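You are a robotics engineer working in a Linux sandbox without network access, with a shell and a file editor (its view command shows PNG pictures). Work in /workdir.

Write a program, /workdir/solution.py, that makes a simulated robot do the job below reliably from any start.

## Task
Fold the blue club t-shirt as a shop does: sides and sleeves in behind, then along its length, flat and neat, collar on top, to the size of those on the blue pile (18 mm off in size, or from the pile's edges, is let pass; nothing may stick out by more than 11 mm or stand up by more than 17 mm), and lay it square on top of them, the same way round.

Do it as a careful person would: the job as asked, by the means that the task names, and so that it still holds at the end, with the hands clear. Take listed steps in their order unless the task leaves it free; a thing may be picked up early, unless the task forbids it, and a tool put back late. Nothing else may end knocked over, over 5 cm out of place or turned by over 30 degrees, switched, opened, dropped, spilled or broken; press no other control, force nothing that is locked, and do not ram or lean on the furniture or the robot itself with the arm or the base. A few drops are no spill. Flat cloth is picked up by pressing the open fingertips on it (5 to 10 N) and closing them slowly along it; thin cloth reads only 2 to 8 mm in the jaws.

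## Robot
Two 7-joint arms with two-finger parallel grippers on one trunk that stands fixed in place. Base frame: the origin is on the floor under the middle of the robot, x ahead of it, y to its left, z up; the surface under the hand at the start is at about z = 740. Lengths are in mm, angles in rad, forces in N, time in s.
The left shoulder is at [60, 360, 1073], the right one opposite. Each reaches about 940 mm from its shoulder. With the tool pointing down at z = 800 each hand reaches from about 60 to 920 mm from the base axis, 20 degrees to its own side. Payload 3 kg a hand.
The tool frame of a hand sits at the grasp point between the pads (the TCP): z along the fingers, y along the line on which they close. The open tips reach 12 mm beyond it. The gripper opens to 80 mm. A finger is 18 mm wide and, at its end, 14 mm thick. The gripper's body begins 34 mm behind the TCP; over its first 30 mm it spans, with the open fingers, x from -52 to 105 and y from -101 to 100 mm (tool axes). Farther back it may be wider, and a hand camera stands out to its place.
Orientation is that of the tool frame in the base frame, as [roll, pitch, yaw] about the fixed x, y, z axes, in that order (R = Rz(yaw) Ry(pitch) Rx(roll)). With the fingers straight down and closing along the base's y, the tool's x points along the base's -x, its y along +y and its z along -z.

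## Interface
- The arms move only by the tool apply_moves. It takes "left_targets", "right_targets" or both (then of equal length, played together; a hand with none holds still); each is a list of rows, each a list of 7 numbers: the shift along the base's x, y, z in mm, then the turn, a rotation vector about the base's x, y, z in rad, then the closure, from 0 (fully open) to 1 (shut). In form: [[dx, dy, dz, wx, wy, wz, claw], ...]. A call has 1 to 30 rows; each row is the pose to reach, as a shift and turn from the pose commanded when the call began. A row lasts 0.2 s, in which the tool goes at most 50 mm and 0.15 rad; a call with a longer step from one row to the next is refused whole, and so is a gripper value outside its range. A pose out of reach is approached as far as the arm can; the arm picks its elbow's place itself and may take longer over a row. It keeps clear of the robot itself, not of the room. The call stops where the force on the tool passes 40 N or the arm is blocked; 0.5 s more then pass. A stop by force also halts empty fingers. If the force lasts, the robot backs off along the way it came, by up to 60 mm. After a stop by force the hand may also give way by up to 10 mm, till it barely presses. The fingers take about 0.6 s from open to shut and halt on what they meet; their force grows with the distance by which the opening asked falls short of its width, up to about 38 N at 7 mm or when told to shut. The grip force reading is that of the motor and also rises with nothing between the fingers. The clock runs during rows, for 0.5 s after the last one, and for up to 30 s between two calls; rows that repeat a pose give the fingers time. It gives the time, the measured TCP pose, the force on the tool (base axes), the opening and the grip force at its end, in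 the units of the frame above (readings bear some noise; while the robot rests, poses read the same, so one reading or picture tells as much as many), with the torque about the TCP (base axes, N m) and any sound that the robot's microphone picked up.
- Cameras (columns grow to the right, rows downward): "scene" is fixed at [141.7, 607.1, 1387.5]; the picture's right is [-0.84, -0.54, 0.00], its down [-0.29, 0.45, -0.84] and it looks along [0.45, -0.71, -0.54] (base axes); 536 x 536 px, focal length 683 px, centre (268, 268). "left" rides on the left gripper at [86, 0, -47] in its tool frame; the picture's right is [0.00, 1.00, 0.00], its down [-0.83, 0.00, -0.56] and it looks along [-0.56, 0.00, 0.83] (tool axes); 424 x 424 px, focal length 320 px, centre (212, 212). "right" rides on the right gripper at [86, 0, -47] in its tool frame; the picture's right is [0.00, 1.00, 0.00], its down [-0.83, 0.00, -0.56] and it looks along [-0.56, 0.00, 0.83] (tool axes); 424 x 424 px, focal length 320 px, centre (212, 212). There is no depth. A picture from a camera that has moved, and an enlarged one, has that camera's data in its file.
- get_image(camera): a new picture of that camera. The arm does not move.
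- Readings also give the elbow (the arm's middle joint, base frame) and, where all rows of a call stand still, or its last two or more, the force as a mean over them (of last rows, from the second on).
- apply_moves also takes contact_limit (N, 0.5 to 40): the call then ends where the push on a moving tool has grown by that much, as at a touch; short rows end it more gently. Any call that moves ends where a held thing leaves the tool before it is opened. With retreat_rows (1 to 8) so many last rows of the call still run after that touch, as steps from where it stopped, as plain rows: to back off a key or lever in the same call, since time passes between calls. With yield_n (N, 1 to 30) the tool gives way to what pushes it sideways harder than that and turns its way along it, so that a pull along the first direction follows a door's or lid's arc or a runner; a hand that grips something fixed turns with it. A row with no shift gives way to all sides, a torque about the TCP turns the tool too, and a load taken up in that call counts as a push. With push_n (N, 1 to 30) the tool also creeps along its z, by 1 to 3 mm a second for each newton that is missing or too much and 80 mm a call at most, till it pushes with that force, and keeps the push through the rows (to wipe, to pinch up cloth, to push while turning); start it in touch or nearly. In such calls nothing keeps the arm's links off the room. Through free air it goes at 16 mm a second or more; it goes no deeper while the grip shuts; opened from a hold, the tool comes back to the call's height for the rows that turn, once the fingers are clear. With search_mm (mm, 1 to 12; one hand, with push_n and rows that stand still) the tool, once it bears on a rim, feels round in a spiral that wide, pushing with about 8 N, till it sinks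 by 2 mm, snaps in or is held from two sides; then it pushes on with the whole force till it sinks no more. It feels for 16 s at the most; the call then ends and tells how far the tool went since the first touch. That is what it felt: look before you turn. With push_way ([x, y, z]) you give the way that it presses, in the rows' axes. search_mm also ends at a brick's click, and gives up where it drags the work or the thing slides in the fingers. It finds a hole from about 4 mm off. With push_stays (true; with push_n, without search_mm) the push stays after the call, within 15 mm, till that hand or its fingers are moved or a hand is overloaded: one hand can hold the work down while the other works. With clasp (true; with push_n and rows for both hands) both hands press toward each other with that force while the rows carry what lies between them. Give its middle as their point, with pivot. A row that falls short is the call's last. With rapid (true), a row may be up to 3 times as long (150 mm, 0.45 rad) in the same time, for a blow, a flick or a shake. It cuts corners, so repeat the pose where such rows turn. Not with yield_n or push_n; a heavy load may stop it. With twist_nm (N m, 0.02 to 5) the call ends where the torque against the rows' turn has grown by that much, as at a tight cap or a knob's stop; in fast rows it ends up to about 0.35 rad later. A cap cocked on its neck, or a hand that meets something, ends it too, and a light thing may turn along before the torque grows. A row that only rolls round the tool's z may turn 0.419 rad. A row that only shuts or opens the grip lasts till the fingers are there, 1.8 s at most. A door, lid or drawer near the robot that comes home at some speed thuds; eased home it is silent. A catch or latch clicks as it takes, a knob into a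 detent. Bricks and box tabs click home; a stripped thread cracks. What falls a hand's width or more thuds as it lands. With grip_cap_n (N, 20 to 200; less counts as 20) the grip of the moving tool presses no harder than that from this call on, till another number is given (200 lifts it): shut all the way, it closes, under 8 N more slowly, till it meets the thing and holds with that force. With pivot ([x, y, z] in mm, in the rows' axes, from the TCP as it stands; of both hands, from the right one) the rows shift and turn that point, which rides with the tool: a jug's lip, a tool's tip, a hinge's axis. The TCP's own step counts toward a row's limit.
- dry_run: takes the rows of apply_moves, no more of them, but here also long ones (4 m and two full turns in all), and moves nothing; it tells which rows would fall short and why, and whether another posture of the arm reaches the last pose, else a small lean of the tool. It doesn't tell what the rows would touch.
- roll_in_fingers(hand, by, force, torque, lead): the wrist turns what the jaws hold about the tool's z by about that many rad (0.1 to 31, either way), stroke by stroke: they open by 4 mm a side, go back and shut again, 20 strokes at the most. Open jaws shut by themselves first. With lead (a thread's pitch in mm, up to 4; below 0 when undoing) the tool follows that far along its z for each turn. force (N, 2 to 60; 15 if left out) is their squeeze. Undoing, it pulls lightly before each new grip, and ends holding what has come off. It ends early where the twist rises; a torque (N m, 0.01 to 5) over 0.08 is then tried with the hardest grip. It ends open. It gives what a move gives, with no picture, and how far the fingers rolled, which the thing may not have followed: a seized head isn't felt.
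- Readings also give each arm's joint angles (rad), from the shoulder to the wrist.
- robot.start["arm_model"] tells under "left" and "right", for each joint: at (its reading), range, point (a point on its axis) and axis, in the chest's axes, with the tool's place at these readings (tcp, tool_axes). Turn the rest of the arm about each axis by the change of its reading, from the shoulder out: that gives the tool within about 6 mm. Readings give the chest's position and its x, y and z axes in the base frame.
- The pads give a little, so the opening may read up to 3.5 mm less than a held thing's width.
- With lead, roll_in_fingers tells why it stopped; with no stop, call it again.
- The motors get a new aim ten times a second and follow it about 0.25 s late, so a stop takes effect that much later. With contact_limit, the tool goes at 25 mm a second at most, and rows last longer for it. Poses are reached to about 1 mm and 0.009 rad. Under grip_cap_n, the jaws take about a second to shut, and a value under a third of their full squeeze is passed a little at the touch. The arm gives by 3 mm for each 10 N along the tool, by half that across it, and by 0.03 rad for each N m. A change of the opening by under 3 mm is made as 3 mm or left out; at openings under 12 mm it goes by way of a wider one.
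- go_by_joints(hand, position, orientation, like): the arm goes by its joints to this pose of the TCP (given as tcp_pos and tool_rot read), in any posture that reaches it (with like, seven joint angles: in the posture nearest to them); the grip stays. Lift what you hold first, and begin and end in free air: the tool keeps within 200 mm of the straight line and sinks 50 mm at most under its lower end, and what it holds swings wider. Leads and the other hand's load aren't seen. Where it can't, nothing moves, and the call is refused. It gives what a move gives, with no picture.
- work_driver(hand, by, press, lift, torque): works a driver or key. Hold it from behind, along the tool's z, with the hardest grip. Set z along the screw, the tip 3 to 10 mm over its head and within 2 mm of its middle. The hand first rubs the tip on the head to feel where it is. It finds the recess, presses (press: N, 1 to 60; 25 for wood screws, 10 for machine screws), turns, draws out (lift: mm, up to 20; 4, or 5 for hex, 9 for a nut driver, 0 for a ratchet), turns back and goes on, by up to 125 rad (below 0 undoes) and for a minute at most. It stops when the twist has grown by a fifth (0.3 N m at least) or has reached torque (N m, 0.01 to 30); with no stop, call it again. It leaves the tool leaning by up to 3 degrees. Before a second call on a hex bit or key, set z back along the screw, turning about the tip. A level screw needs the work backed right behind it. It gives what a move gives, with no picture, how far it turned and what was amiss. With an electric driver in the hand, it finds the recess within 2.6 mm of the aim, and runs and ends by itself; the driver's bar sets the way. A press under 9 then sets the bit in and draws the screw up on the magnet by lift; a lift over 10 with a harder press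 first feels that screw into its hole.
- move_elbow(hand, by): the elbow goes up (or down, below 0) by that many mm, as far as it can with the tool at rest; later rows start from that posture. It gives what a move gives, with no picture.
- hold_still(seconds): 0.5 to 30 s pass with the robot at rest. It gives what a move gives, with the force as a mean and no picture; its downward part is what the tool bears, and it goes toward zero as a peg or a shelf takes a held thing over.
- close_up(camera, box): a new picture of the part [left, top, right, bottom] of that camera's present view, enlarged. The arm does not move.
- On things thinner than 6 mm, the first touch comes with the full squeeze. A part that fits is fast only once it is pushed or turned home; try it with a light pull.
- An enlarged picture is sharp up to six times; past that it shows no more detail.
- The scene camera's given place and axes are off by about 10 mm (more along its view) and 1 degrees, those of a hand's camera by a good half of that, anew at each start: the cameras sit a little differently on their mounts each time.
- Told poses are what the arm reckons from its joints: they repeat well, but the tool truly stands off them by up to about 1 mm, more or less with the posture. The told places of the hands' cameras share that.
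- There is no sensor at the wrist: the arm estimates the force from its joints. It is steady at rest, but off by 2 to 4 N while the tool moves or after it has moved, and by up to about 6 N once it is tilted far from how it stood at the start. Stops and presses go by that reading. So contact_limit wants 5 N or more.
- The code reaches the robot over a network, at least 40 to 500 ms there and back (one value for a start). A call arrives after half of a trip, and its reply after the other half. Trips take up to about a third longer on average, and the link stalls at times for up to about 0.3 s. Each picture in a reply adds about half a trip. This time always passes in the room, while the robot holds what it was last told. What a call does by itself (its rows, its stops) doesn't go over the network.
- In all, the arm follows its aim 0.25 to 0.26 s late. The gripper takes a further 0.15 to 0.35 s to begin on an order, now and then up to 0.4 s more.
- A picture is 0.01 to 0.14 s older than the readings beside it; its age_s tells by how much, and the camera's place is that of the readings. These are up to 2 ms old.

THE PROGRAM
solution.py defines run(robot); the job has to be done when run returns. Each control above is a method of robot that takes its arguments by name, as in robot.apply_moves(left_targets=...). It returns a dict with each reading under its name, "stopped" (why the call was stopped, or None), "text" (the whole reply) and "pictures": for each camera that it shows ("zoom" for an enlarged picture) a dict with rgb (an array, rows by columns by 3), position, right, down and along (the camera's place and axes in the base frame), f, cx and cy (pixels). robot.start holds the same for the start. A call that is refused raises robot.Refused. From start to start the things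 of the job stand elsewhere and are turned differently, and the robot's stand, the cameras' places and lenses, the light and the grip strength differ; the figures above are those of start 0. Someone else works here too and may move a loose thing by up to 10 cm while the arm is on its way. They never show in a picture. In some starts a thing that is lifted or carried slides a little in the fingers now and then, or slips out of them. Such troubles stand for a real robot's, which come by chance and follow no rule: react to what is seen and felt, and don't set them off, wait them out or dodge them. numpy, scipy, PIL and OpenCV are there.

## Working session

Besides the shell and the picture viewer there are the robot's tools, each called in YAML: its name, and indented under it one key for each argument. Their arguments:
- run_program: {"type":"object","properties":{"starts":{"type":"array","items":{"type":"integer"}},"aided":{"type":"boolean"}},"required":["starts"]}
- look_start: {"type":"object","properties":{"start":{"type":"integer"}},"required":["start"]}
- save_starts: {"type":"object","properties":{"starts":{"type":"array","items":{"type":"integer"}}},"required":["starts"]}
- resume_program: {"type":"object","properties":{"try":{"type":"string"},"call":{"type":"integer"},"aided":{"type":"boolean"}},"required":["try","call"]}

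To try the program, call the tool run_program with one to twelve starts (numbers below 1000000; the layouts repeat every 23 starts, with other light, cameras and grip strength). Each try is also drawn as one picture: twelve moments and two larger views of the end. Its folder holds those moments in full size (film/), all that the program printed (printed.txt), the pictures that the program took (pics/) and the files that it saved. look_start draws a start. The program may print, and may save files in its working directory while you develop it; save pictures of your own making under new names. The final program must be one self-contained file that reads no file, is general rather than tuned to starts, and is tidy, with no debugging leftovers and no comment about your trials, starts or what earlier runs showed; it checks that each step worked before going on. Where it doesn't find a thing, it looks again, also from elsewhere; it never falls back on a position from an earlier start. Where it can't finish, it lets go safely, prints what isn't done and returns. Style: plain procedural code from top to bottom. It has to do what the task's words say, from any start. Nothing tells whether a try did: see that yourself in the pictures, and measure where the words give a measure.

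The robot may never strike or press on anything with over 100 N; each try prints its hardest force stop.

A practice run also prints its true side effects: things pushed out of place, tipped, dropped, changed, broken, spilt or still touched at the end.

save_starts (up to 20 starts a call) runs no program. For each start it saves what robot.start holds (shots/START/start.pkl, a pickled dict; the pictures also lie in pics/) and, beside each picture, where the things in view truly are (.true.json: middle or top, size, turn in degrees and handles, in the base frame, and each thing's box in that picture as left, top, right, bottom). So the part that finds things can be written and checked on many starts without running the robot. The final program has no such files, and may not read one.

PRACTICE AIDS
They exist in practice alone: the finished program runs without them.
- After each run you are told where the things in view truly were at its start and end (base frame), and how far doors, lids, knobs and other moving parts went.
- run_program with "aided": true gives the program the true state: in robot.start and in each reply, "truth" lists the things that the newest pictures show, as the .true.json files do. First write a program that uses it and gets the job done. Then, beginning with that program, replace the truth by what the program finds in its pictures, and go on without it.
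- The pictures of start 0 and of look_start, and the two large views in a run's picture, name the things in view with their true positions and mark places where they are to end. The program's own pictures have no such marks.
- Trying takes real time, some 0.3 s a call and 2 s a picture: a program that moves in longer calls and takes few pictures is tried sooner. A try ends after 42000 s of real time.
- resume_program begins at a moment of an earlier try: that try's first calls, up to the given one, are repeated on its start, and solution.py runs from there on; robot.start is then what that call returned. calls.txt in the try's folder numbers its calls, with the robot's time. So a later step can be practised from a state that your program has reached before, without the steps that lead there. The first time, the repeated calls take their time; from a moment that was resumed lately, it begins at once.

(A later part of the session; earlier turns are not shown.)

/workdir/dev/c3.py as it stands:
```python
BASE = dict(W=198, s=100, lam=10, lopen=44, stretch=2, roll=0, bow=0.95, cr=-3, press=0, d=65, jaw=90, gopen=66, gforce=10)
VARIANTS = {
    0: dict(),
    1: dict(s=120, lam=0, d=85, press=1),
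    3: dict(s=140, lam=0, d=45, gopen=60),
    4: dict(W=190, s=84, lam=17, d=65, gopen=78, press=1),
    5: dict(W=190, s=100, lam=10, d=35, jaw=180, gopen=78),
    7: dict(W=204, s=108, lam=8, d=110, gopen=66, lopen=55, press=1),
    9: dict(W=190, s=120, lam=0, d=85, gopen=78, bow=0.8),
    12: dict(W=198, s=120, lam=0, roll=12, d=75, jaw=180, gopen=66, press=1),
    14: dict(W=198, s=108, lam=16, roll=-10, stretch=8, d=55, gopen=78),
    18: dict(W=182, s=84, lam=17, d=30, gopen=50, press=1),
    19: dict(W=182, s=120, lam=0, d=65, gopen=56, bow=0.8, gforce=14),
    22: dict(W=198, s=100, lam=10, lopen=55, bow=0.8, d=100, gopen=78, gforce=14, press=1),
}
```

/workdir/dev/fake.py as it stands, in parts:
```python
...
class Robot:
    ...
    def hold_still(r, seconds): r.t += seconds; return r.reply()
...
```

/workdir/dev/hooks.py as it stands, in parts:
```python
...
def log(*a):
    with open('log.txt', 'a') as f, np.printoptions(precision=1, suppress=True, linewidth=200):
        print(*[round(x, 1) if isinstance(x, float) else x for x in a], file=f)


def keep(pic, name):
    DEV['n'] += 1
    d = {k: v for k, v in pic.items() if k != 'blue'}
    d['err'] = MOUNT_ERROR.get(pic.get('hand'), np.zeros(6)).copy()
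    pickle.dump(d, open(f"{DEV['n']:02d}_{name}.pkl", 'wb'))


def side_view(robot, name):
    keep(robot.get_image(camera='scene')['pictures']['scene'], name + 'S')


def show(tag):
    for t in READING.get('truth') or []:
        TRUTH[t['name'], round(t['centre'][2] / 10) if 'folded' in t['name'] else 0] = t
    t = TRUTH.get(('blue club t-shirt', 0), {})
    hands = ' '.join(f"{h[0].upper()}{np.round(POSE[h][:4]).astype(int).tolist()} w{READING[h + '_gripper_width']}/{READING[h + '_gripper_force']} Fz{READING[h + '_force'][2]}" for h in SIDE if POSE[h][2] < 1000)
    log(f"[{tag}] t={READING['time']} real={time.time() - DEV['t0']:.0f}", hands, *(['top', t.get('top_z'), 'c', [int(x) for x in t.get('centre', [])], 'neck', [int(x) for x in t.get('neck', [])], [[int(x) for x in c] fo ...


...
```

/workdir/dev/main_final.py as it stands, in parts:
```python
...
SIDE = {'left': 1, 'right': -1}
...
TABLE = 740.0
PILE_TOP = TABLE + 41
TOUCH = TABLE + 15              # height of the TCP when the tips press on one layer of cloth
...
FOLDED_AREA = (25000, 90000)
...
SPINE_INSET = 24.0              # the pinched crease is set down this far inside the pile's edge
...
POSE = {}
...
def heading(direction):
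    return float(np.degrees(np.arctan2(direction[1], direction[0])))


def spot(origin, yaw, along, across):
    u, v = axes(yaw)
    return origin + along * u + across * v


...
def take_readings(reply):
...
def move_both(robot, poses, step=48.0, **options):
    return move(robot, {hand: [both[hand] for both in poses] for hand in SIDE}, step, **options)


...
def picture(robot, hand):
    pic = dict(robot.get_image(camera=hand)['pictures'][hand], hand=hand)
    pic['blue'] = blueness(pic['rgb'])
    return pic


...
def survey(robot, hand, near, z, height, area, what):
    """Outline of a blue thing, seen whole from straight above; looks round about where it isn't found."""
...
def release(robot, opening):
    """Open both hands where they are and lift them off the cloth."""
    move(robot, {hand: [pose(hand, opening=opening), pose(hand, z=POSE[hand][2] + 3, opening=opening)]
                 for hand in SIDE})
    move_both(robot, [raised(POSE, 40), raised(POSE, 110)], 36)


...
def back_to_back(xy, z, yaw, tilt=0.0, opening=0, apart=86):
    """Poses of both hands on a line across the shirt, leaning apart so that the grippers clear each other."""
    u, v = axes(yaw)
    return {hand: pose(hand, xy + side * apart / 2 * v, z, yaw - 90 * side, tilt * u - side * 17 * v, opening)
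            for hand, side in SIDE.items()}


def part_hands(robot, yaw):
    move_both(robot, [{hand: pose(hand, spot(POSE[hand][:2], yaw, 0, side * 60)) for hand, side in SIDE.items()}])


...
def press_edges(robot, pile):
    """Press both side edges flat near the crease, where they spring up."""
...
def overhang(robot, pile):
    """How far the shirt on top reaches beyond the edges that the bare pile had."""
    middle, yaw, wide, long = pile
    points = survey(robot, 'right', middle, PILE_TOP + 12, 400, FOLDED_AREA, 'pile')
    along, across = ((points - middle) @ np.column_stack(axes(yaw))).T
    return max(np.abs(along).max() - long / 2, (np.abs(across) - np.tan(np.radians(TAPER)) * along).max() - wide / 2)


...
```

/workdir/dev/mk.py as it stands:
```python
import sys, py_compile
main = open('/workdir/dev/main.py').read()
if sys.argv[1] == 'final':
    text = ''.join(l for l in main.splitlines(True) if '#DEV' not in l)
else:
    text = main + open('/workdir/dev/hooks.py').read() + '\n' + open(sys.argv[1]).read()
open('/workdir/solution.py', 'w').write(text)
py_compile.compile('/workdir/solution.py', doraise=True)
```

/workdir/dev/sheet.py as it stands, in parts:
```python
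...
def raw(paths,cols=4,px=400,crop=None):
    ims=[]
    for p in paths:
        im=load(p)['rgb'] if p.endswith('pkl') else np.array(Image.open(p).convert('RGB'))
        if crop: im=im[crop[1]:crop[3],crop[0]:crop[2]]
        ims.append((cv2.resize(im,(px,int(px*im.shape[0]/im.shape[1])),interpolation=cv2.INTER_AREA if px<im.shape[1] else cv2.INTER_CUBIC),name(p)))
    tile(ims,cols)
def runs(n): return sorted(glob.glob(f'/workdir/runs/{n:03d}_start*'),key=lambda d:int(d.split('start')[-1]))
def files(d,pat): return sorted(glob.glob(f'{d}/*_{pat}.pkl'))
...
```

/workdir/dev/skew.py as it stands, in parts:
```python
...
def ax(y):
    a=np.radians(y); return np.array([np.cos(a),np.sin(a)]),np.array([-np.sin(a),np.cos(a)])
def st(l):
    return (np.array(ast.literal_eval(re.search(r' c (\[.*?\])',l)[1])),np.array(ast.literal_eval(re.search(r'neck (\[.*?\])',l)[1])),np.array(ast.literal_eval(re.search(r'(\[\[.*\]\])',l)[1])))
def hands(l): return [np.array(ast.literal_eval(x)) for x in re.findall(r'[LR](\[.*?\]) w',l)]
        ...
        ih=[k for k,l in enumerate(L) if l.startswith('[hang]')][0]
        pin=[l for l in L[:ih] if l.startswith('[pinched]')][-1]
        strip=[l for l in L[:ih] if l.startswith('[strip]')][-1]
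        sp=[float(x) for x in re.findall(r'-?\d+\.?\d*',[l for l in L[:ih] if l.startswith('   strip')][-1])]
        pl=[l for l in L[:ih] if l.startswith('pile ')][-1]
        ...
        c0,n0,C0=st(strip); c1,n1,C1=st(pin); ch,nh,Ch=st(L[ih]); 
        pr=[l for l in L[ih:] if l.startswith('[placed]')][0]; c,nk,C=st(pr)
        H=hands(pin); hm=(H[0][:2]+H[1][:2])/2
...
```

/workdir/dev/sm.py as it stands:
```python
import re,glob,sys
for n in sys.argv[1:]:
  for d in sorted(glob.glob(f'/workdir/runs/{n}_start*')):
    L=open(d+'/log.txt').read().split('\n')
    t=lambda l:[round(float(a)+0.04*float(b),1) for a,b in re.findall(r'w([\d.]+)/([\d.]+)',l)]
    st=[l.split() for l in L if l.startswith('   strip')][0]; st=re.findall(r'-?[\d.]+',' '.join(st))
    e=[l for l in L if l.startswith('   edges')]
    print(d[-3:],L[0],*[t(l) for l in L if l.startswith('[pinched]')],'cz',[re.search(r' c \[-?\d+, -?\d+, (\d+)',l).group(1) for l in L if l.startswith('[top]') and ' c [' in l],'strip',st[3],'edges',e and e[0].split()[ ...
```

```bash
cd /workdir/runs; for d in 013_start*; do echo $d $(head -1 $d/log.txt | cut -c1-60); grep -E '^\[(hang|bundle|lifted|up)' $d/log.txt | cut -c1-220 | head -2; done; ls 013_start1; sed -n 1,200p ../dev/c3.py | grep -n -B2 -A28 "def fold_l" | head -70
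```

```text
013_start0 {'W': 198, 's': 100, 'lam': 10, 'lopen': 44, 'stretch': 2, '
[hang] t=109.9 real=1660  top 1021.0 c [708, 155, 901] neck [731, 150, 780] [[703, 214, 788], [714, 92, 773], [715, 175, 845], [688, 145, 832]]
[bundle] t=126.5 real=2248  top 784.0 c [523, 129, 754] neck [651, 127, 742] [[614, 199, 752], [646, 83, 752], [575, 158, 753], [580, 125, 747]]
013_start1 {'W': 198, 's': 120, 'lam': 0, 'lopen': 44, 'stretch': 2, 'r
[hang] t=112.3 real=1898  top 1027.0 c [712, 141, 907] neck [750, 130, 793] [[711, 190, 785], [719, 65, 777], [735, 171, 851], [700, 155, 844]]
[bundle] t=128.7 real=2358  top 774.0 c [512, 117, 752] neck [637, 111, 742] [[616, 182, 745], [633, 46, 745], [575, 151, 754], [554, 142, 746]]
013_start12 {'W': 198, 's': 120, 'lam': 0, 'lopen': 44, 'stretch': 2, 'r
[hang] t=118.6 real=1798  top 1024.0 c [701, 170, 904] neck [727, 174, 785] [[698, 233, 777], [692, 125, 786], [720, 199, 841], [682, 156, 846]]
[bundle] t=140.4 real=2362  top 783.0 c [525, 148, 755] neck [652, 168, 749] [[638, 211, 745], [618, 119, 750], [596, 172, 761], [562, 137, 747]]
013_start14 {'W': 198, 's': 108, 'lam': 16, 'lopen': 44, 'stretch': 8, '
[hang] t=128.5 real=2293  top 1022.0 c [712, 144, 904] neck [742, 140, 785] [[697, 185, 782], [725, 82, 775], [722, 194, 861], [692, 146, 849]]
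[bundle] t=144.9 real=2762  top 784.0 c [523, 119, 753] neck [650, 124, 742] [[619, 211, 745], [648, 39, 748], [578, 162, 760], [561, 136, 745]]
013_start18 {'W': 182, 's': 84, 'lam': 17, 'lopen': 44, 'stretch': 2, 'r
[hang] t=112.0 real=1710  top 1019.0 c [716, 145, 900] neck [758, 144, 783] [[700, 173, 783], [734, 106, 773], [725, 202, 859], [718, 124, 836]]
[bundle] t=131.3 real=2280  top 772.0 c [531, 118, 752] neck [659, 124, 742] [[624, 162, 747], [656, 89, 752], [569, 185, 762], [584, 93, 745]]
013_start19 {'W': 182, 's': 120, 'lam': 0, 'lopen': 44, 'stretch': 2, 'r
[hang] t=131.0 real=2172  top 1024.0 c [671, 205, 905] neck [699, 192, 792] [[664, 288, 779], [652, 169, 783], [686, 223, 832], [671, 195, 845]]
[bundle] t=144.3 real=2342  top 836.0 c [671, 168, 770] neck [690, 113, 742] [[638, 283, 745], [663, 99, 744], [687, 158, 751], [670, 189, 741]]
013_start22 {'W': 198, 's': 100, 'lam': 10, 'lopen': 55, 'stretch': 2, '
[hang] t=119.3 real=1952  top 1030.0 c [707, 144, 909] neck [735, 129, 789] [[698, 193, 800], [720, 79, 773], [726, 169, 861], [704, 142, 837]]
[bundle] t=138.2 real=2424  top 773.0 c [523, 117, 753] neck [650, 120, 742] [[607, 185, 751], [648, 69, 747], [564, 151, 757], [591, 122, 753]]
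013_start3 {'W': 198, 's': 140, 'lam': 0, 'lopen': 44, 'stretch': 2, 'r
[hang] t=116.0 real=1725  top 1021.0 c [715, 138, 902] neck [758, 143, 788] [[714, 216, 776], [727, 76, 783], [737, 170, 838], [718, 121, 850]]
[bundle] t=129.5 real=2166  top 778.0 c [528, 118, 752] neck [653, 127, 742] [[637, 208, 751], [636, 65, 755], [594, 153, 747], [576, 105, 745]]
013_start4 {'W': 190, 's': 84, 'lam': 17, 'lopen': 44, 'stretch': 2, 'r
[hang] t=126.0 real=2214  top 1022.0 c [711, 160, 902] neck [733, 158, 781] [[702, 213, 780], [709, 135, 779], [721, 217, 869], [685, 152, 836]]
[bundle] t=146.2 real=2759  top 773.0 c [527, 136, 753] neck [655, 147, 742] [[627, 206, 745], [634, 122, 749], [560, 199, 755], [578, 139, 745]]
013_start5 {'W': 190, 's': 100, 'lam': 10, 'lopen': 44, 'stretch': 2, '
[hang] t=114.2 real=1995  top 1022.0 c [676, 215, 904] neck [694, 220, 783] [[666, 263, 777], [659, 168, 778], [687, 271, 865], [657, 188, 850]]
[bundle] t=141.2 real=2181  top 859.0 c [705, 242, 770] neck [714, 279, 742] [[696, 342, 742], [637, 146, 745], [694, 262, 741], [663, 237, 745]]
013_start7 {'W': 204, 's': 108, 'lam': 8, 'lopen': 55, 'stretch': 2, 'r
[hang] t=126.8 real=2212  top 1032.0 c [714, 166, 911] neck [751, 170, 798] [[709, 212, 787], [726, 121, 788], [733, 212, 864], [698, 193, 852]]
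[bundle] t=146.9 real=2761  top 777.0 c [512, 148, 752] neck [638, 159, 742] [[614, 202, 745], [628, 108, 746], [566, 197, 755], [552, 179, 745]]
013_start9 {'W': 190, 's': 120, 'lam': 0, 'lopen': 44, 'stretch': 2, 'r
[hang] t=122.2 real=2017  top 1025.0 c [709, 145, 904] neck [742, 140, 785] [[701, 186, 788], [713, 76, 775], [718, 195, 862], [702, 114, 842]]
[bundle] t=135.9 real=2383  top 777.0 c [531, 119, 752] neck [658, 125, 742] [[628, 175, 746], [644, 63, 747], [575, 179, 753], [586, 102, 745]]
01_shirt.pkl
02_shirt.pkl
03_pile.pkl
04_pile.pkl
05_shirt.pkl
06_shirt.pkl
07_shirt.pkl
08_hangS.pkl
09_bundle.pkl
10_side.pkl
11_grip.pkl
12_tow.pkl
13_towS.pkl
14_tow.pkl
15_tow.pkl
16_tow.pkl
17_placed.pkl
bundle.pk
calls.txt
film
film.png
log.txt
pics
printed.txt
solution.py
strip.pk
```

```bash
cd /workdir/dev; python skew.py 18 19 20 21 | awk '{print $1,$6,$7,$9,$12,$13,$15,$16,"| hang",$21,$23,"|",$NF}' | paste - - | head -40;  python skew.py 18 19 20 21 | tail -1; python skew.py 19 20 21 22 24 | tail -1
```

```text
021_312 [8.5, 7.7] -4 u-21 v+7 u+25 v+4 | hang -8 -8 | +4	021_313 [6.4, 7.3] -7 u-20 v-3 u+23 v-0 | hang -12 -3 | -1
021_314 [7.0, 8.9] -5 u-20 v-2 u+21 v-3 | hang -10 -5 | -1	021_315 [7.7, 8.2] +3 u-21 v-5 u+22 v-3 | hang -8 -12 | +2
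021_316 [7.4, 8.0] -4 u-21 v+3 u+23 v+2 | hang -6 -4 | +5	021_317 [8.5, 7.5] +5 u-21 v-6 u+24 v-2 | hang -4 +3 | -13
021_318 [7.6, 7.7] +6 u-21 v+2 u+24 v+3 | hang -0 -4 | -6	021_319 [7.4, 7.4] +6 u-22 v-5 u+22 v-2 | hang +0 +6 | -10
021_320 [8.1, 8.3] -6 u-23 v-3 u+23 v-2 | hang -8 -3 | +3	021_321 [8.8, 7.9] -7 u-21 v+0 u+24 v+2 | hang -5 -8 | +12
021_322 [7.0, 8.0] -3 u-22 v+2 u+22 v+2 | hang -7 -4 | +11	021_333 [7.2, 6.8] +2 u-15 v-1 u+17 v+0 | hang -3 +13 | -20
[-4.8 1.6] 8.998831060420299      | hang   | 8.998831060420299	
[-4.8 -3.5 -1.8] [5.2 7.6 1.6] 8.998831060420299
[-5.5  0.9 -0.9] [ 6.6 10.3  2.3] 11.064389077435761
```

```bash
cd /workdir/dev; python hmap.py 24 splaced placed 781; python sm.py 024 | grep -o "^... \|top \['[0-9.]*'\]" | paste - - | tr '\n' ' '
```

```text
start412 [10. 14. 17. 21. 24. 25.]
start413 [12. 18. 21. 25. 28. 30.]
start414 [16. 21. 23. 25. 26. 28.]
start415 [12. 19. 22. 25. 26. 27.]
start416 [ 8. 14. 18. 20. 23. 25.]
start417 [14. 18. 22. 24. 26. 27.]
start418 [10.    14.    16.    20.    23.    24.035]
start419 [13. 17. 21. 24. 27. 27.]
start420 [13. 19. 22. 24. 26. 27.]
start421 [10. 17. 21. 25. 26. 27.]
start422 [11. 17. 19. 21. 24. 26.]
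start423 [13.    19.    22.    26.    28.    40.395]
412 	top ['812.0'] 413 	top ['816.0'] 414 	top ['810.0'] 415 	top ['814.0'] 416 	top ['814.0'] 417 	top ['812.0'] 418 	top ['814.0'] 419 	top ['813.0'] 420 	top ['810.0'] 421 	top ['814.0'] 422 	top ['812.0'] 423 	top ['814.0'] 
```

View /tmp/m.png

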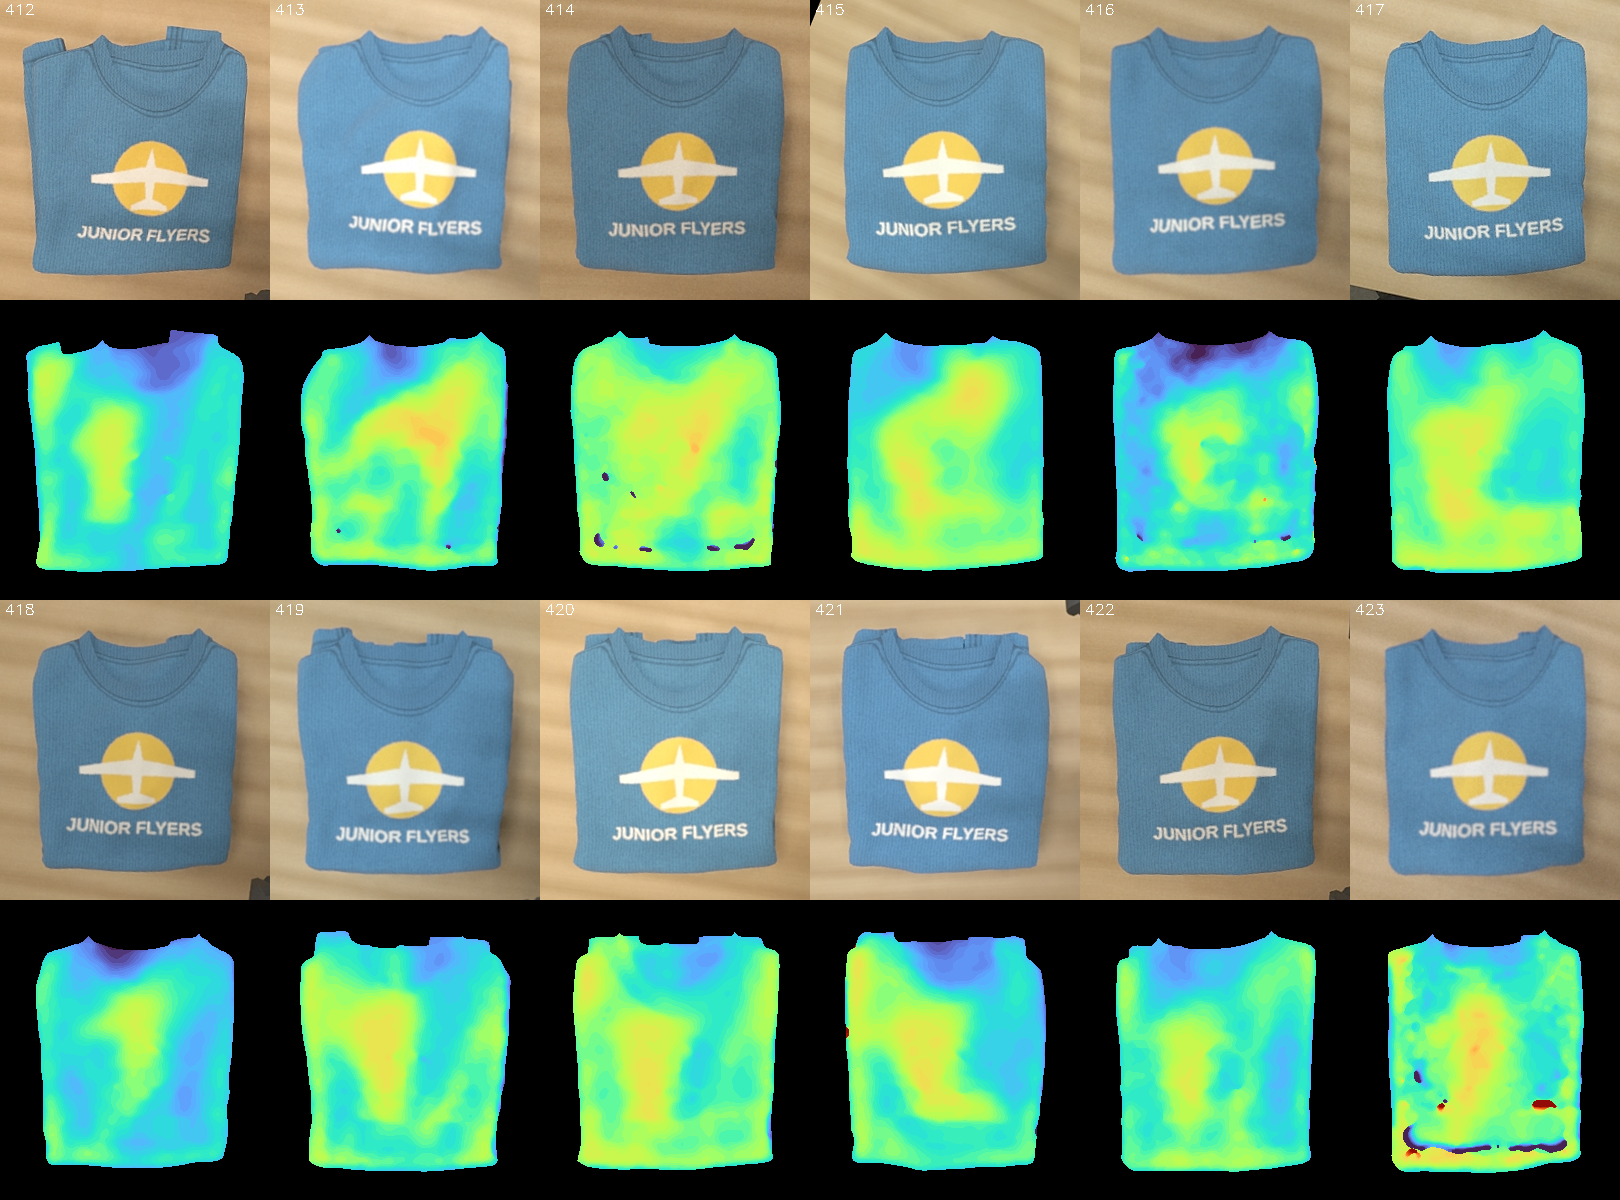

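```bash
cd /workdir/dev; cat > skew2.py <<'E'
import sys,re,ast,numpy as np
from sheet import runs
exec(open('skew.py').read().split('R=[]')[0])
R=[];N=[]
for n in map(int,sys.argv[1:]):
  for d in runs(n):
    try:
        L=open(d+'/log.txt').read().split('\n')
        ih=[k for k,l in enumerate(L) if l.startswith('[hang]')][0]
        pin=[l for l in L[:ih] if l.startswith('[pinched]')][-1]
        laid=[l for l in L[ih:] if l.startswith('[laid]')][0]
        strip=[l for l in L[:ih] if l.startswith('[strip]')][-1]
        sp=[float(x) for x in re.findall(r'-?\d+\.?\d*',[l for l in L[:ih] if l.startswith('   strip')][-1])]
        pl=[l for l in L[:ih] if l.startswith('pile ')][-1]
        P=ast.literal_eval(pl[pl.index('[(['):])[0]; pc=np.array(P[0][:2]); py=P[1]
        u,v=ax(py); su,sv=ax(sp[2])
        c0,n0,C0=st(strip); c1,n1,C1=st(pin); ch,nh,Ch=st(L[ih])
        c,nk,C=st([l for l in L[ih:] if l.startswith('[placed]')][0])
        H=hands(pin); hm=(H[0][:2]+H[1][:2])/2
        g=lambda l:np.array(re.findall(r'w([\d.]+)/([\d.]+) Fz(-?[\d.]+)',l),float)
        a,b=g(pin),g(laid)
        hem0=(C0[:2,:2]-hm)@sv
        dn=(nk[:2]-pc)@v-(n0[:2]-hm)@sv; dh=((C[:2,:2]-pc)@v-hem0).mean()
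        R.append([dn-dh,dn,dh,(n0[:2]-hm)@sv,hem0[0],hem0[1],a[0,0]+.04*a[0,1],a[1,0]+.04*a[1,1],a[0,1],a[1,1],b[0,0]-a[0,0],b[1,0]-a[1,0],H[0][2]-H[1][2],(H[0][:2]-H[1][:2])@su,sp[2],py,pc[0],C0[0,2],C0[1,2],(C0[2,:2]-hm)@sv,(C0[3,:2]-hm)@sv]); N.append(d[-3:])
    except Exception as e: pass
R=np.array(R); names='skew dn dh n0 hemA hemB tL tR fL fR dwL dwR dz du syaw pyaw px zA zB slA slB'.split()
print('    ',*[f'{x:>5}' for x in names])
for k in np.argsort(R[:,0]): print(N[k],' ',*[f'{x:5.1f}' if abs(x)<10 else f'{x:5.0f}' for x in R[k]])
for j in range(3): print('r'+names[j][:3].ljust(4),*[f'{np.corrcoef(R[:,j],R[:,i])[0,1]:5.2f}' for i in range(len(names))])
E
python skew2.py 21 22 24
```

```text
      skew    dn    dh    n0  hemA  hemB    tL    tR    fL    fR   dwL   dwR    dz    du  syaw  pyaw    px    zA    zB   slA   slB
411     -36  -1.4    34  -0.2    45   -21   9.1   6.2    14   7.3  -0.4  -0.3   4.0   1.7   5.3   9.0   584   742   742    61   -56
408     -29  -8.8    21   0.1    37   -40   8.2   7.4    11    11  -1.1  -0.3   0.0  -0.4   6.6    11   647   742   742    65   -49
412     -24   -20   3.8   -16    35   -38   8.1   8.0   8.0    25  -0.6  -0.5  -1.0  -0.7   6.5   9.0   633   742   742    59   -58
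421     -21   -19   2.0   3.7    38   -38   7.5   7.4   6.6    20  -3.3  -0.3   0.0  -0.6   7.3  -1.0   613   742   742    61   -67
333     -20  -6.7    13   2.3    38   -39   7.2   6.8    29    28  -0.3   0.0   0.0  -1.7   5.7  -2.0   556   742   741    62   -57
419     -19  -7.6    11   3.2    37   -33   7.4   7.5    23    21  -0.2  -0.6  -1.0   0.3   6.5   8.0   634   742   742    64   -68
409     -17   -12   4.5  -2.1    31   -14   8.3   7.8    17    14  -0.8  -0.7   0.0   1.2   7.1  -6.0   605   742   741    74   -66
405     -14  -3.2    11   -13    32   -29   8.1   8.4    13    15  -0.5  -0.7   0.0  -0.2   7.5    14   651   742   741    67   -58
401     -14  -8.7   5.0  -1.4    43   -28   7.6   8.9    16    16  -0.3  -0.9  -1.0   0.5   6.5   -10   587   742   741    72   -71
317     -13   -11   2.4   4.6    31   -24   8.5   7.5    14    14  -0.7  -0.3   0.0   0.5   6.5  -6.0   605   742   741    60   -64
403     -13  -8.0   4.7  -2.6    28   -23   8.8   6.9   6.6    22  -0.7  -0.2   0.0   0.2   6.4    23   535   742   741    73   -70
407     -10  -9.2   0.9  -1.0    31   -27   7.8   7.6    13    15  -0.3  -0.5  -1.0  -0.2   6.0    12   644   742   741    73   -66
319    -9.9  -3.5   6.4   6.2    28   -35   7.4   7.4    17    17  -0.3  -0.3   0.0  -0.0   5.5   8.0   586   742   742    67   -72
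420    -9.8  -4.0   5.8   0.8    36   -36   7.3   7.3    26    26   0.0  -0.4   2.0   1.0   6.2   8.0   467   742   741    67   -64
415    -9.3  -7.2   2.1   9.0    28   -30   7.6   9.0    19   4.4  -0.3  -3.0  -1.0  -0.1   6.1    23   581   742   742    66   -67
417    -7.0  -7.6  -0.6  -1.5    29   -23   7.4   8.1    23   9.8  -0.3  -0.5   0.0  -0.0   5.5    14   418   742   741    67   -63
416    -5.8   -12  -5.8   1.5    34   -36   7.8   8.3   9.0    12  -0.3  -0.4  -1.0  -1.5   6.5    16   654   742   742    54   -58
318    -5.5  -6.8  -1.2   5.6    42   -26   7.6   7.7    35   9.1  -0.5  -0.3   1.0   0.2   6.3   3.0   563   742   741    63   -64
413    -5.5   6.7    12   -14    36   -34   7.3   6.8    18    17  -0.1  -0.1  -1.0   1.2   7.6   6.0   546   742   741    59   -61
400    -5.4    13    19  -1.6    35   -17   7.9   5.8   8.0   5.6  -3.2  -2.4   3.0  -2.5   5.2    16   525   742   742    64   -55
414    -2.5   -12 -10.0   3.9    34   -27   7.4   7.4    11    20  -0.5  -0.1   0.0  -0.4   5.9   4.0   543   742   741    59   -60
313    -1.1   -11  -9.7  -6.5    30   -35   6.4   7.3    19    21  -0.6  -0.3   0.0   1.7   8.1    14   651   741   741    70   -63
314    -0.9  -1.0  -0.1  -4.7    27   -34   7.0   8.9    14    16  -0.3  -1.3  -1.0  -0.6   7.9    10   642   742   742    70   -67
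422     0.2  -9.6  -9.9  -3.0    29   -23   7.7   7.2   9.8    15  -0.4   0.0   0.0  -0.4   6.6   8.0   532   742   741    62   -59
410     0.2  -3.8  -4.0  -2.8    37   -21   8.3   8.3   8.1    29  -0.7  -0.2   0.0  -0.3   7.4   3.0   565   742   741    54   -75
315     1.7   -13   -15   3.3    30   -23   7.7   8.2    11   6.0   0.0  -0.7   0.0   0.5   6.5    12   646   742   741    61   -53
418     1.9  -0.4  -2.3  -4.2    34   -31   8.3   7.0    11    25  -0.2   0.0   0.0   0.1   7.0   4.0   492   742   741    72   -68
320     2.6  -2.2  -4.8  -5.9    28   -32   8.1   8.3    18   5.8  -0.3  -0.7   0.0   0.7   8.1   8.0   641   741   742    69   -69
312     3.6  -6.4 -10.0  -4.4    49   -33   8.5   7.7   6.3    30  -0.4  -0.3  -1.0  -0.1   6.9   7.0   571   742   742    71   -64
404     4.0  -2.8  -6.8  -3.0    28   -31   7.5   7.4    21    18  -0.5  -0.3  -1.0   1.1   7.6   7.0   572   741   742    72   -70
316     4.6  -2.8  -7.4  -3.7    32   -25   7.4   8.0    21    11  -0.2  -0.4   0.0  -0.4   6.6    12   643   742   741    61   -60
423     5.6   1.1  -4.5  -7.4    45   -34   8.8   7.3   6.6    19  -0.3  -0.3   0.0  -1.0   8.2    15   534   742   741    72   -69
402     6.3  -6.0   -12  -0.1    31   -32   7.7   7.9    18    15   0.0  -0.5  -1.0  -0.9   7.0  -2.0   551   741   741    74   -64
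406     6.8   1.2  -5.5  -6.7    35   -44   7.6   8.2    16   9.5  -0.5  -0.6   0.0  -2.0   9.1    12   637   741   742    66   -57
322      11   1.0  -9.9  -3.0    32   -27   7.0   8.0    20    15  -0.1  -0.2   0.0  -0.1   6.2   4.0   546   742   741    74   -65
321      12   5.7  -5.8  -7.0    34   -54   8.8   7.9   9.5   7.8  -0.4  -0.6   1.0  -0.6   8.5   6.0   543   742   742    64   -67
rske   1.00  0.42 -0.81 -0.19 -0.24 -0.11 -0.17  0.27 -0.02 -0.08  0.27  0.01 -0.23 -0.20  0.48  0.08 -0.19 -0.37 -0.18  0.23 -0.27
rdn    0.42  1.00  0.20 -0.26  0.05 -0.07  0.11 -0.28  0.06 -0.26  0.00 -0.23  0.38 -0.18  0.17  0.19 -0.32 -0.08  0.10  0.15 -0.04
rdh   -0.81  0.20  1.00  0.03  0.29  0.08  0.26 -0.47  0.06 -0.08 -0.29 -0.17  0.50  0.09 -0.40  0.03  0.00  0.34  0.26 -0.15  0.27
```

```bash
cd /workdir/dev; python - <<'E'
import re,numpy as np
from sheet import runs
for tag in ('strip','placed'):
    W=[]
    for n in (21,22,24):
        for d in runs(n):
            l=[x for x in open(d+'/log.txt') if x.startswith('   '+tag)]
            if not l: continue
            r=[float(x) for x in re.findall(r'-?\d+\.?\d*',l[-1])]
            W.append(np.add(r[5:14],r[14:23]))
    W=np.array(W); print(tag,len(W),W.mean(0).round(0),W.std(0).round(1))
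W=[]
for n in (21,22,24):
    for d in runs(n):
        l=[x for x in open(d+'/log.txt') if x.startswith('half')]
        r=[float(x) for x in re.findall(r'-?\d+\.?\d*',l[-1])]; W.append([r[2],r[3],r[4]+90-r[2],*r[5:]])
W=np.array(W); print(W.mean(0).round(1),W.std(0).round(1))
E
python judge.py 25 | cut -c1-110
```

```text
strip 36 [191. 197. 197. 197. 196. 194. 193. 194. 192.] [25.9  4.7  4.5  4.3  4.1  4.   3.7  3.6  3.8]
placed 36 [184. 199. 200. 203. 207. 210. 212. 212. 208.] [11.5  5.1  4.6  4.5  5.1  6.5  7.3  7.4  7.5]
[  6.9 180.5  -0.3  95.5  96.1  96.6  97.1  97.6  97.8  97.7  96.4  96.2
  96.8  96.9  94.6] [0.8 6.  0.9 1.5 1.2 0.8 0.8 0.9 1.2 1.2 0.9 0.9 0.8 1.5 2.3]
500 size 208x254 (pile 215x244) edges: crease +3 collar +7 left -10 right +3 turn -2.2 hover looks 5 
501 size 216x245 (pile 215x244) edges: crease -3 collar +4 left -4 right +6 turn -0.0 hover looks 5 
502 size 213x249 (pile 215x244) edges: crease -3 collar +8 left -6 right +4 turn -1.5 hover looks 5 
503 size 225x246 (pile 215x244) edges: crease -2 collar +4 left -1 right +11 turn -3.0 hover looks 5 
504 size 222x248 (pile 215x244) edges: crease -2 collar +5 left -7 right +14 turn -3.3 hover looks 5 
505 size 218x250 (pile 215x244) edges: crease +6 collar -0 left -2 right +5 turn +0.9 hover looks 5 
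506 size 222x250 (pile 215x244) edges: crease +4 collar +2 left +0 right +7 turn -0.5 hover looks 5 
507 size 225x247 (pile 215x244) edges: crease -1 collar +4 left +2 right +8 turn +0.5 hover looks 5 
508 size 217x243 (pile 215x244) edges: crease +2 collar -2 left -11 right +13 turn -5.0 hover looks 6 
509 size 213x246 (pile 215x244) edges: crease -3 collar +5 left -12 right +10 turn -3.1 hover looks 5 
510 size 220x245 (pile 215x244) edges: crease -1 collar +2 left +3 right +2 turn +1.1 hover looks 5 
511 size 219x252 (pile 215x244) edges: crease +1 collar +8 left -2 right +7 turn -0.3 hover looks 5 
```

View /tmp/m.png

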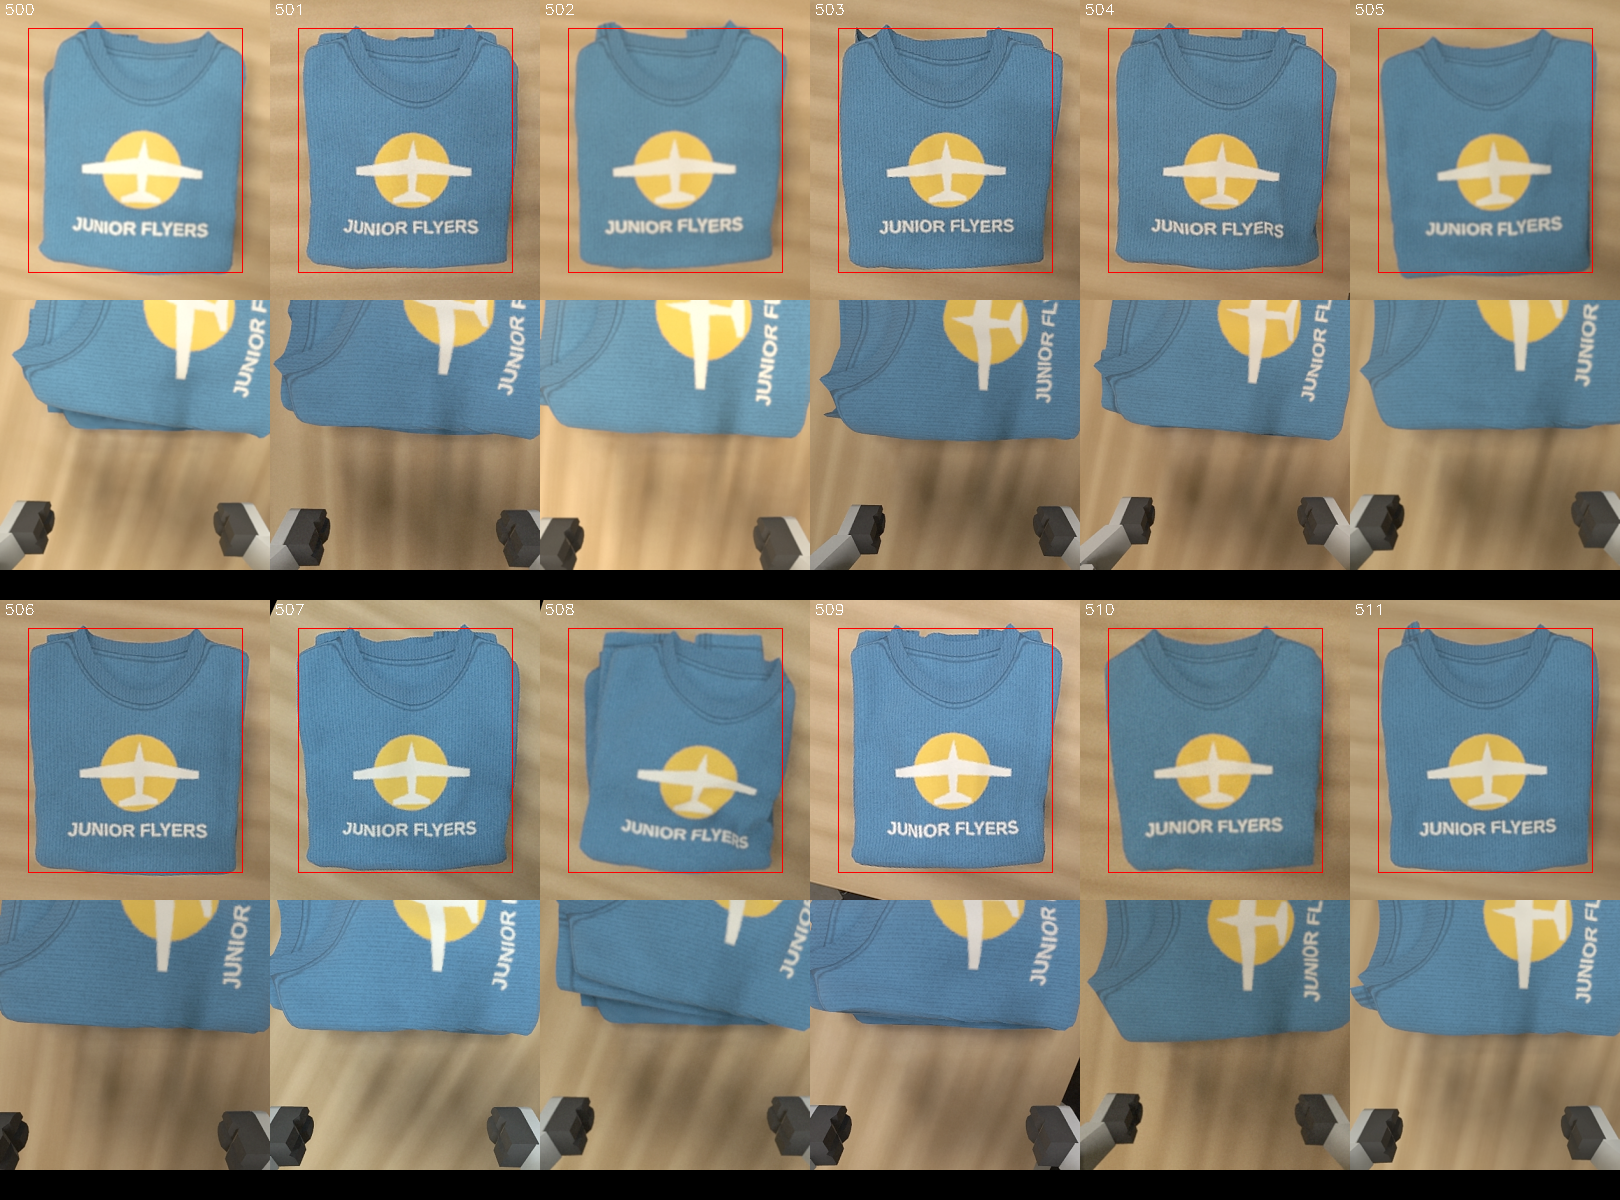

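```bash
cd /workdir/dev; cat > r1.py <<'E'
VARIANTS = [dict()]
def run(robot):
    take_readings(robot.start)
    for h in SIDE: POSE[h][6] = 1.0
    show('resumed')
    side_view(robot, 'hang')
    take_readings(robot.hold_still(seconds=0.5)); show('hang')
    touch = (POSE['left'][:2] + POSE['right'][:2]) / 2
    yaw = heading(POSE['left'][:2] - POSE['right'][:2]) - 90
    top = PILE_TOP + TOUCH - TABLE
    drop = (POSE['left'][2] + POSE['right'][2]) / 2 - top - 35
    slide = tilt = 20
    spine = spot(touch, yaw, -drop - slide - 10, 0)
    pile = (spot(spine, yaw, 116 - SPINE_INSET, 0), yaw, 202.5, 232.0)
    log('geometry', touch, yaw, drop, pile)
    way = [back_to_back(touch, top + drop + 15, yaw, tilt)]
    for angle in (10, 30, 50, 70):
        xy = spot(touch, yaw, -drop * np.sin(np.radians(angle)) - slide * angle / 90, 0)
        way.append(back_to_back(xy, top + 0.95 * drop * np.cos(np.radians(angle)) + 8, yaw, tilt * (1 - angle / 70)))
    end = back_to_back(spine, top + 16, yaw)
    move_both(robot, way + [end], 25); show('laid')
    keep(picture(robot, 'left'), 'laidL'); keep(picture(robot, 'right'), 'laidR')
    release(robot, 30)
    part_hands(robot, yaw)
    survey(robot, 'right', pile[0], PILE_TOP + 12, 400, FOLDED_AREA, 'rel')
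    press_edges(robot, pile)
    overhang(robot, pile)
E
python mk.py r1.py
```

```text
(no output)
```

resume_program:
  try: "025_start508"
  call: 97
  aided: true

```text
start 508: the program ran to its end; ended at 268 s after 35 calls; force stops 0; side effects: club pile was pushed out of place; picture: runs/026_start508/film.png
truly, at the start (base frame, mm): blue club t-shirt middle [510.0, 38.0, 742.0], its own corners (two of the hem, then the upper outer ends) [[241.0, 207.0, 742.0], [260.0, -157.0, 743.0], [651.0, -229.0, 743.0], [623.0, 319.0, 743.0]], the middle of its top edge [734.0, 50.0, 742.0], 100% lying open; folded blue t-shirt middle [714.0, -428.0, 771.0], turned -90.0 degrees; folded blue t-shirt middle [723.0, -425.0, 750.0], turned -93.0 degrees
truly, at the end (base frame, mm): blue club t-shirt middle [645.0, -135.0, 794.0], its own corners (two of the hem, then the upper outer ends) [[763.0, -73.0, 791.0], [776.0, -122.0, 794.0], [678.0, -77.0, 801.0], [683.0, -78.0, 791.0]], the middle of its top edge [759.0, -143.0, 802.0], 27% lying open; folded blue t-shirt middle [651.0, -125.0, 771.0], turned -74.0 degrees; folded blue t-shirt middle [663.0, -121.0, 750.0], turned -74.0 degrees
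```

```bash
cd /workdir/dev; python mk.py final; cut -c1-260 ../runs/026_start508/log.txt; python - <<'E'
from sheet import *
d='/workdir/runs/026_start508'
raw(files(d,'hangS')+files(d,'laid?')+files(d,'rel')[-1:]+files(d,'pile')[-1:],5,330)
E
```

```text
[resumed] t=202.0 real=1789  top 1066.0 c [821, -81, 951] neck [862, -115, 856] [[818, -58, 813], [805, -97, 812], [831, -30, 912], [805, -43, 894]]
[hang] t=203.4 real=1863  top 1066.0 c [820, -82, 951] neck [860, -116, 856] [[812, -61, 812], [799, -100, 812], [828, -31, 911], [802, -44, 894]]
geometry [808.5 -79. ] 16.6 227.7 (array([ 649.8, -126.3]), 16.602450014477284, 202.5, 232.0)
[laid] t=208.4 real=2311 L[550, -112, 812, -73] w8.0/6.8 Fz-0.1 R[574, -195, 812, 107] w6.4/32.3 Fz1.6 top 826.0 c [646, -135, 795] neck [760, -144, 802] [[762, -73, 792], [775, -122, 794], [677, -77, 801], [682, -78, 791]]
[released] t=216.4 real=2933 L[550, -112, 925, -73] w30.0/0.1 Fz0.8 R[574, -195, 926, 106] w30.4/0.0 Fz0.5 top 828.0 c [646, -134, 795] neck [760, -144, 801] [[763, -73, 791], [776, -122, 794], [678, -77, 800], [683, -78, 791]]
[pressed] t=248.9 real=3255 L[608, -54, 920, -74] w20.0/0.0 Fz-1.4 R[654, -209, 920, 107] w20.0/0.2 Fz-0.5 top 817.0 c [645, -135, 794] neck [759, -143, 802] [[763, -73, 791], [776, -122, 794], [678, -77, 801], [683, -78, 791]]
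[placed] t=260.0 real=3291  top 817.0 c [645, -135, 794] neck [759, -143, 802] [[763, -73, 791], [776, -122, 794], [678, -77, 801], [683, -78, 791]]
   placed [ 659.9 -128.5] 11.4 210.2 254.8 L [ 93. 102.  98.  99. 104. 107. 110. 111.  99.] R [ 70.  96.  96. 103. 107. 109. 109. 109.  95.]
   edges -2.9 18.5 13.1 13.6 [([651, -125, 771], 16.0), ([663, -121, 750], 16.0)]
```

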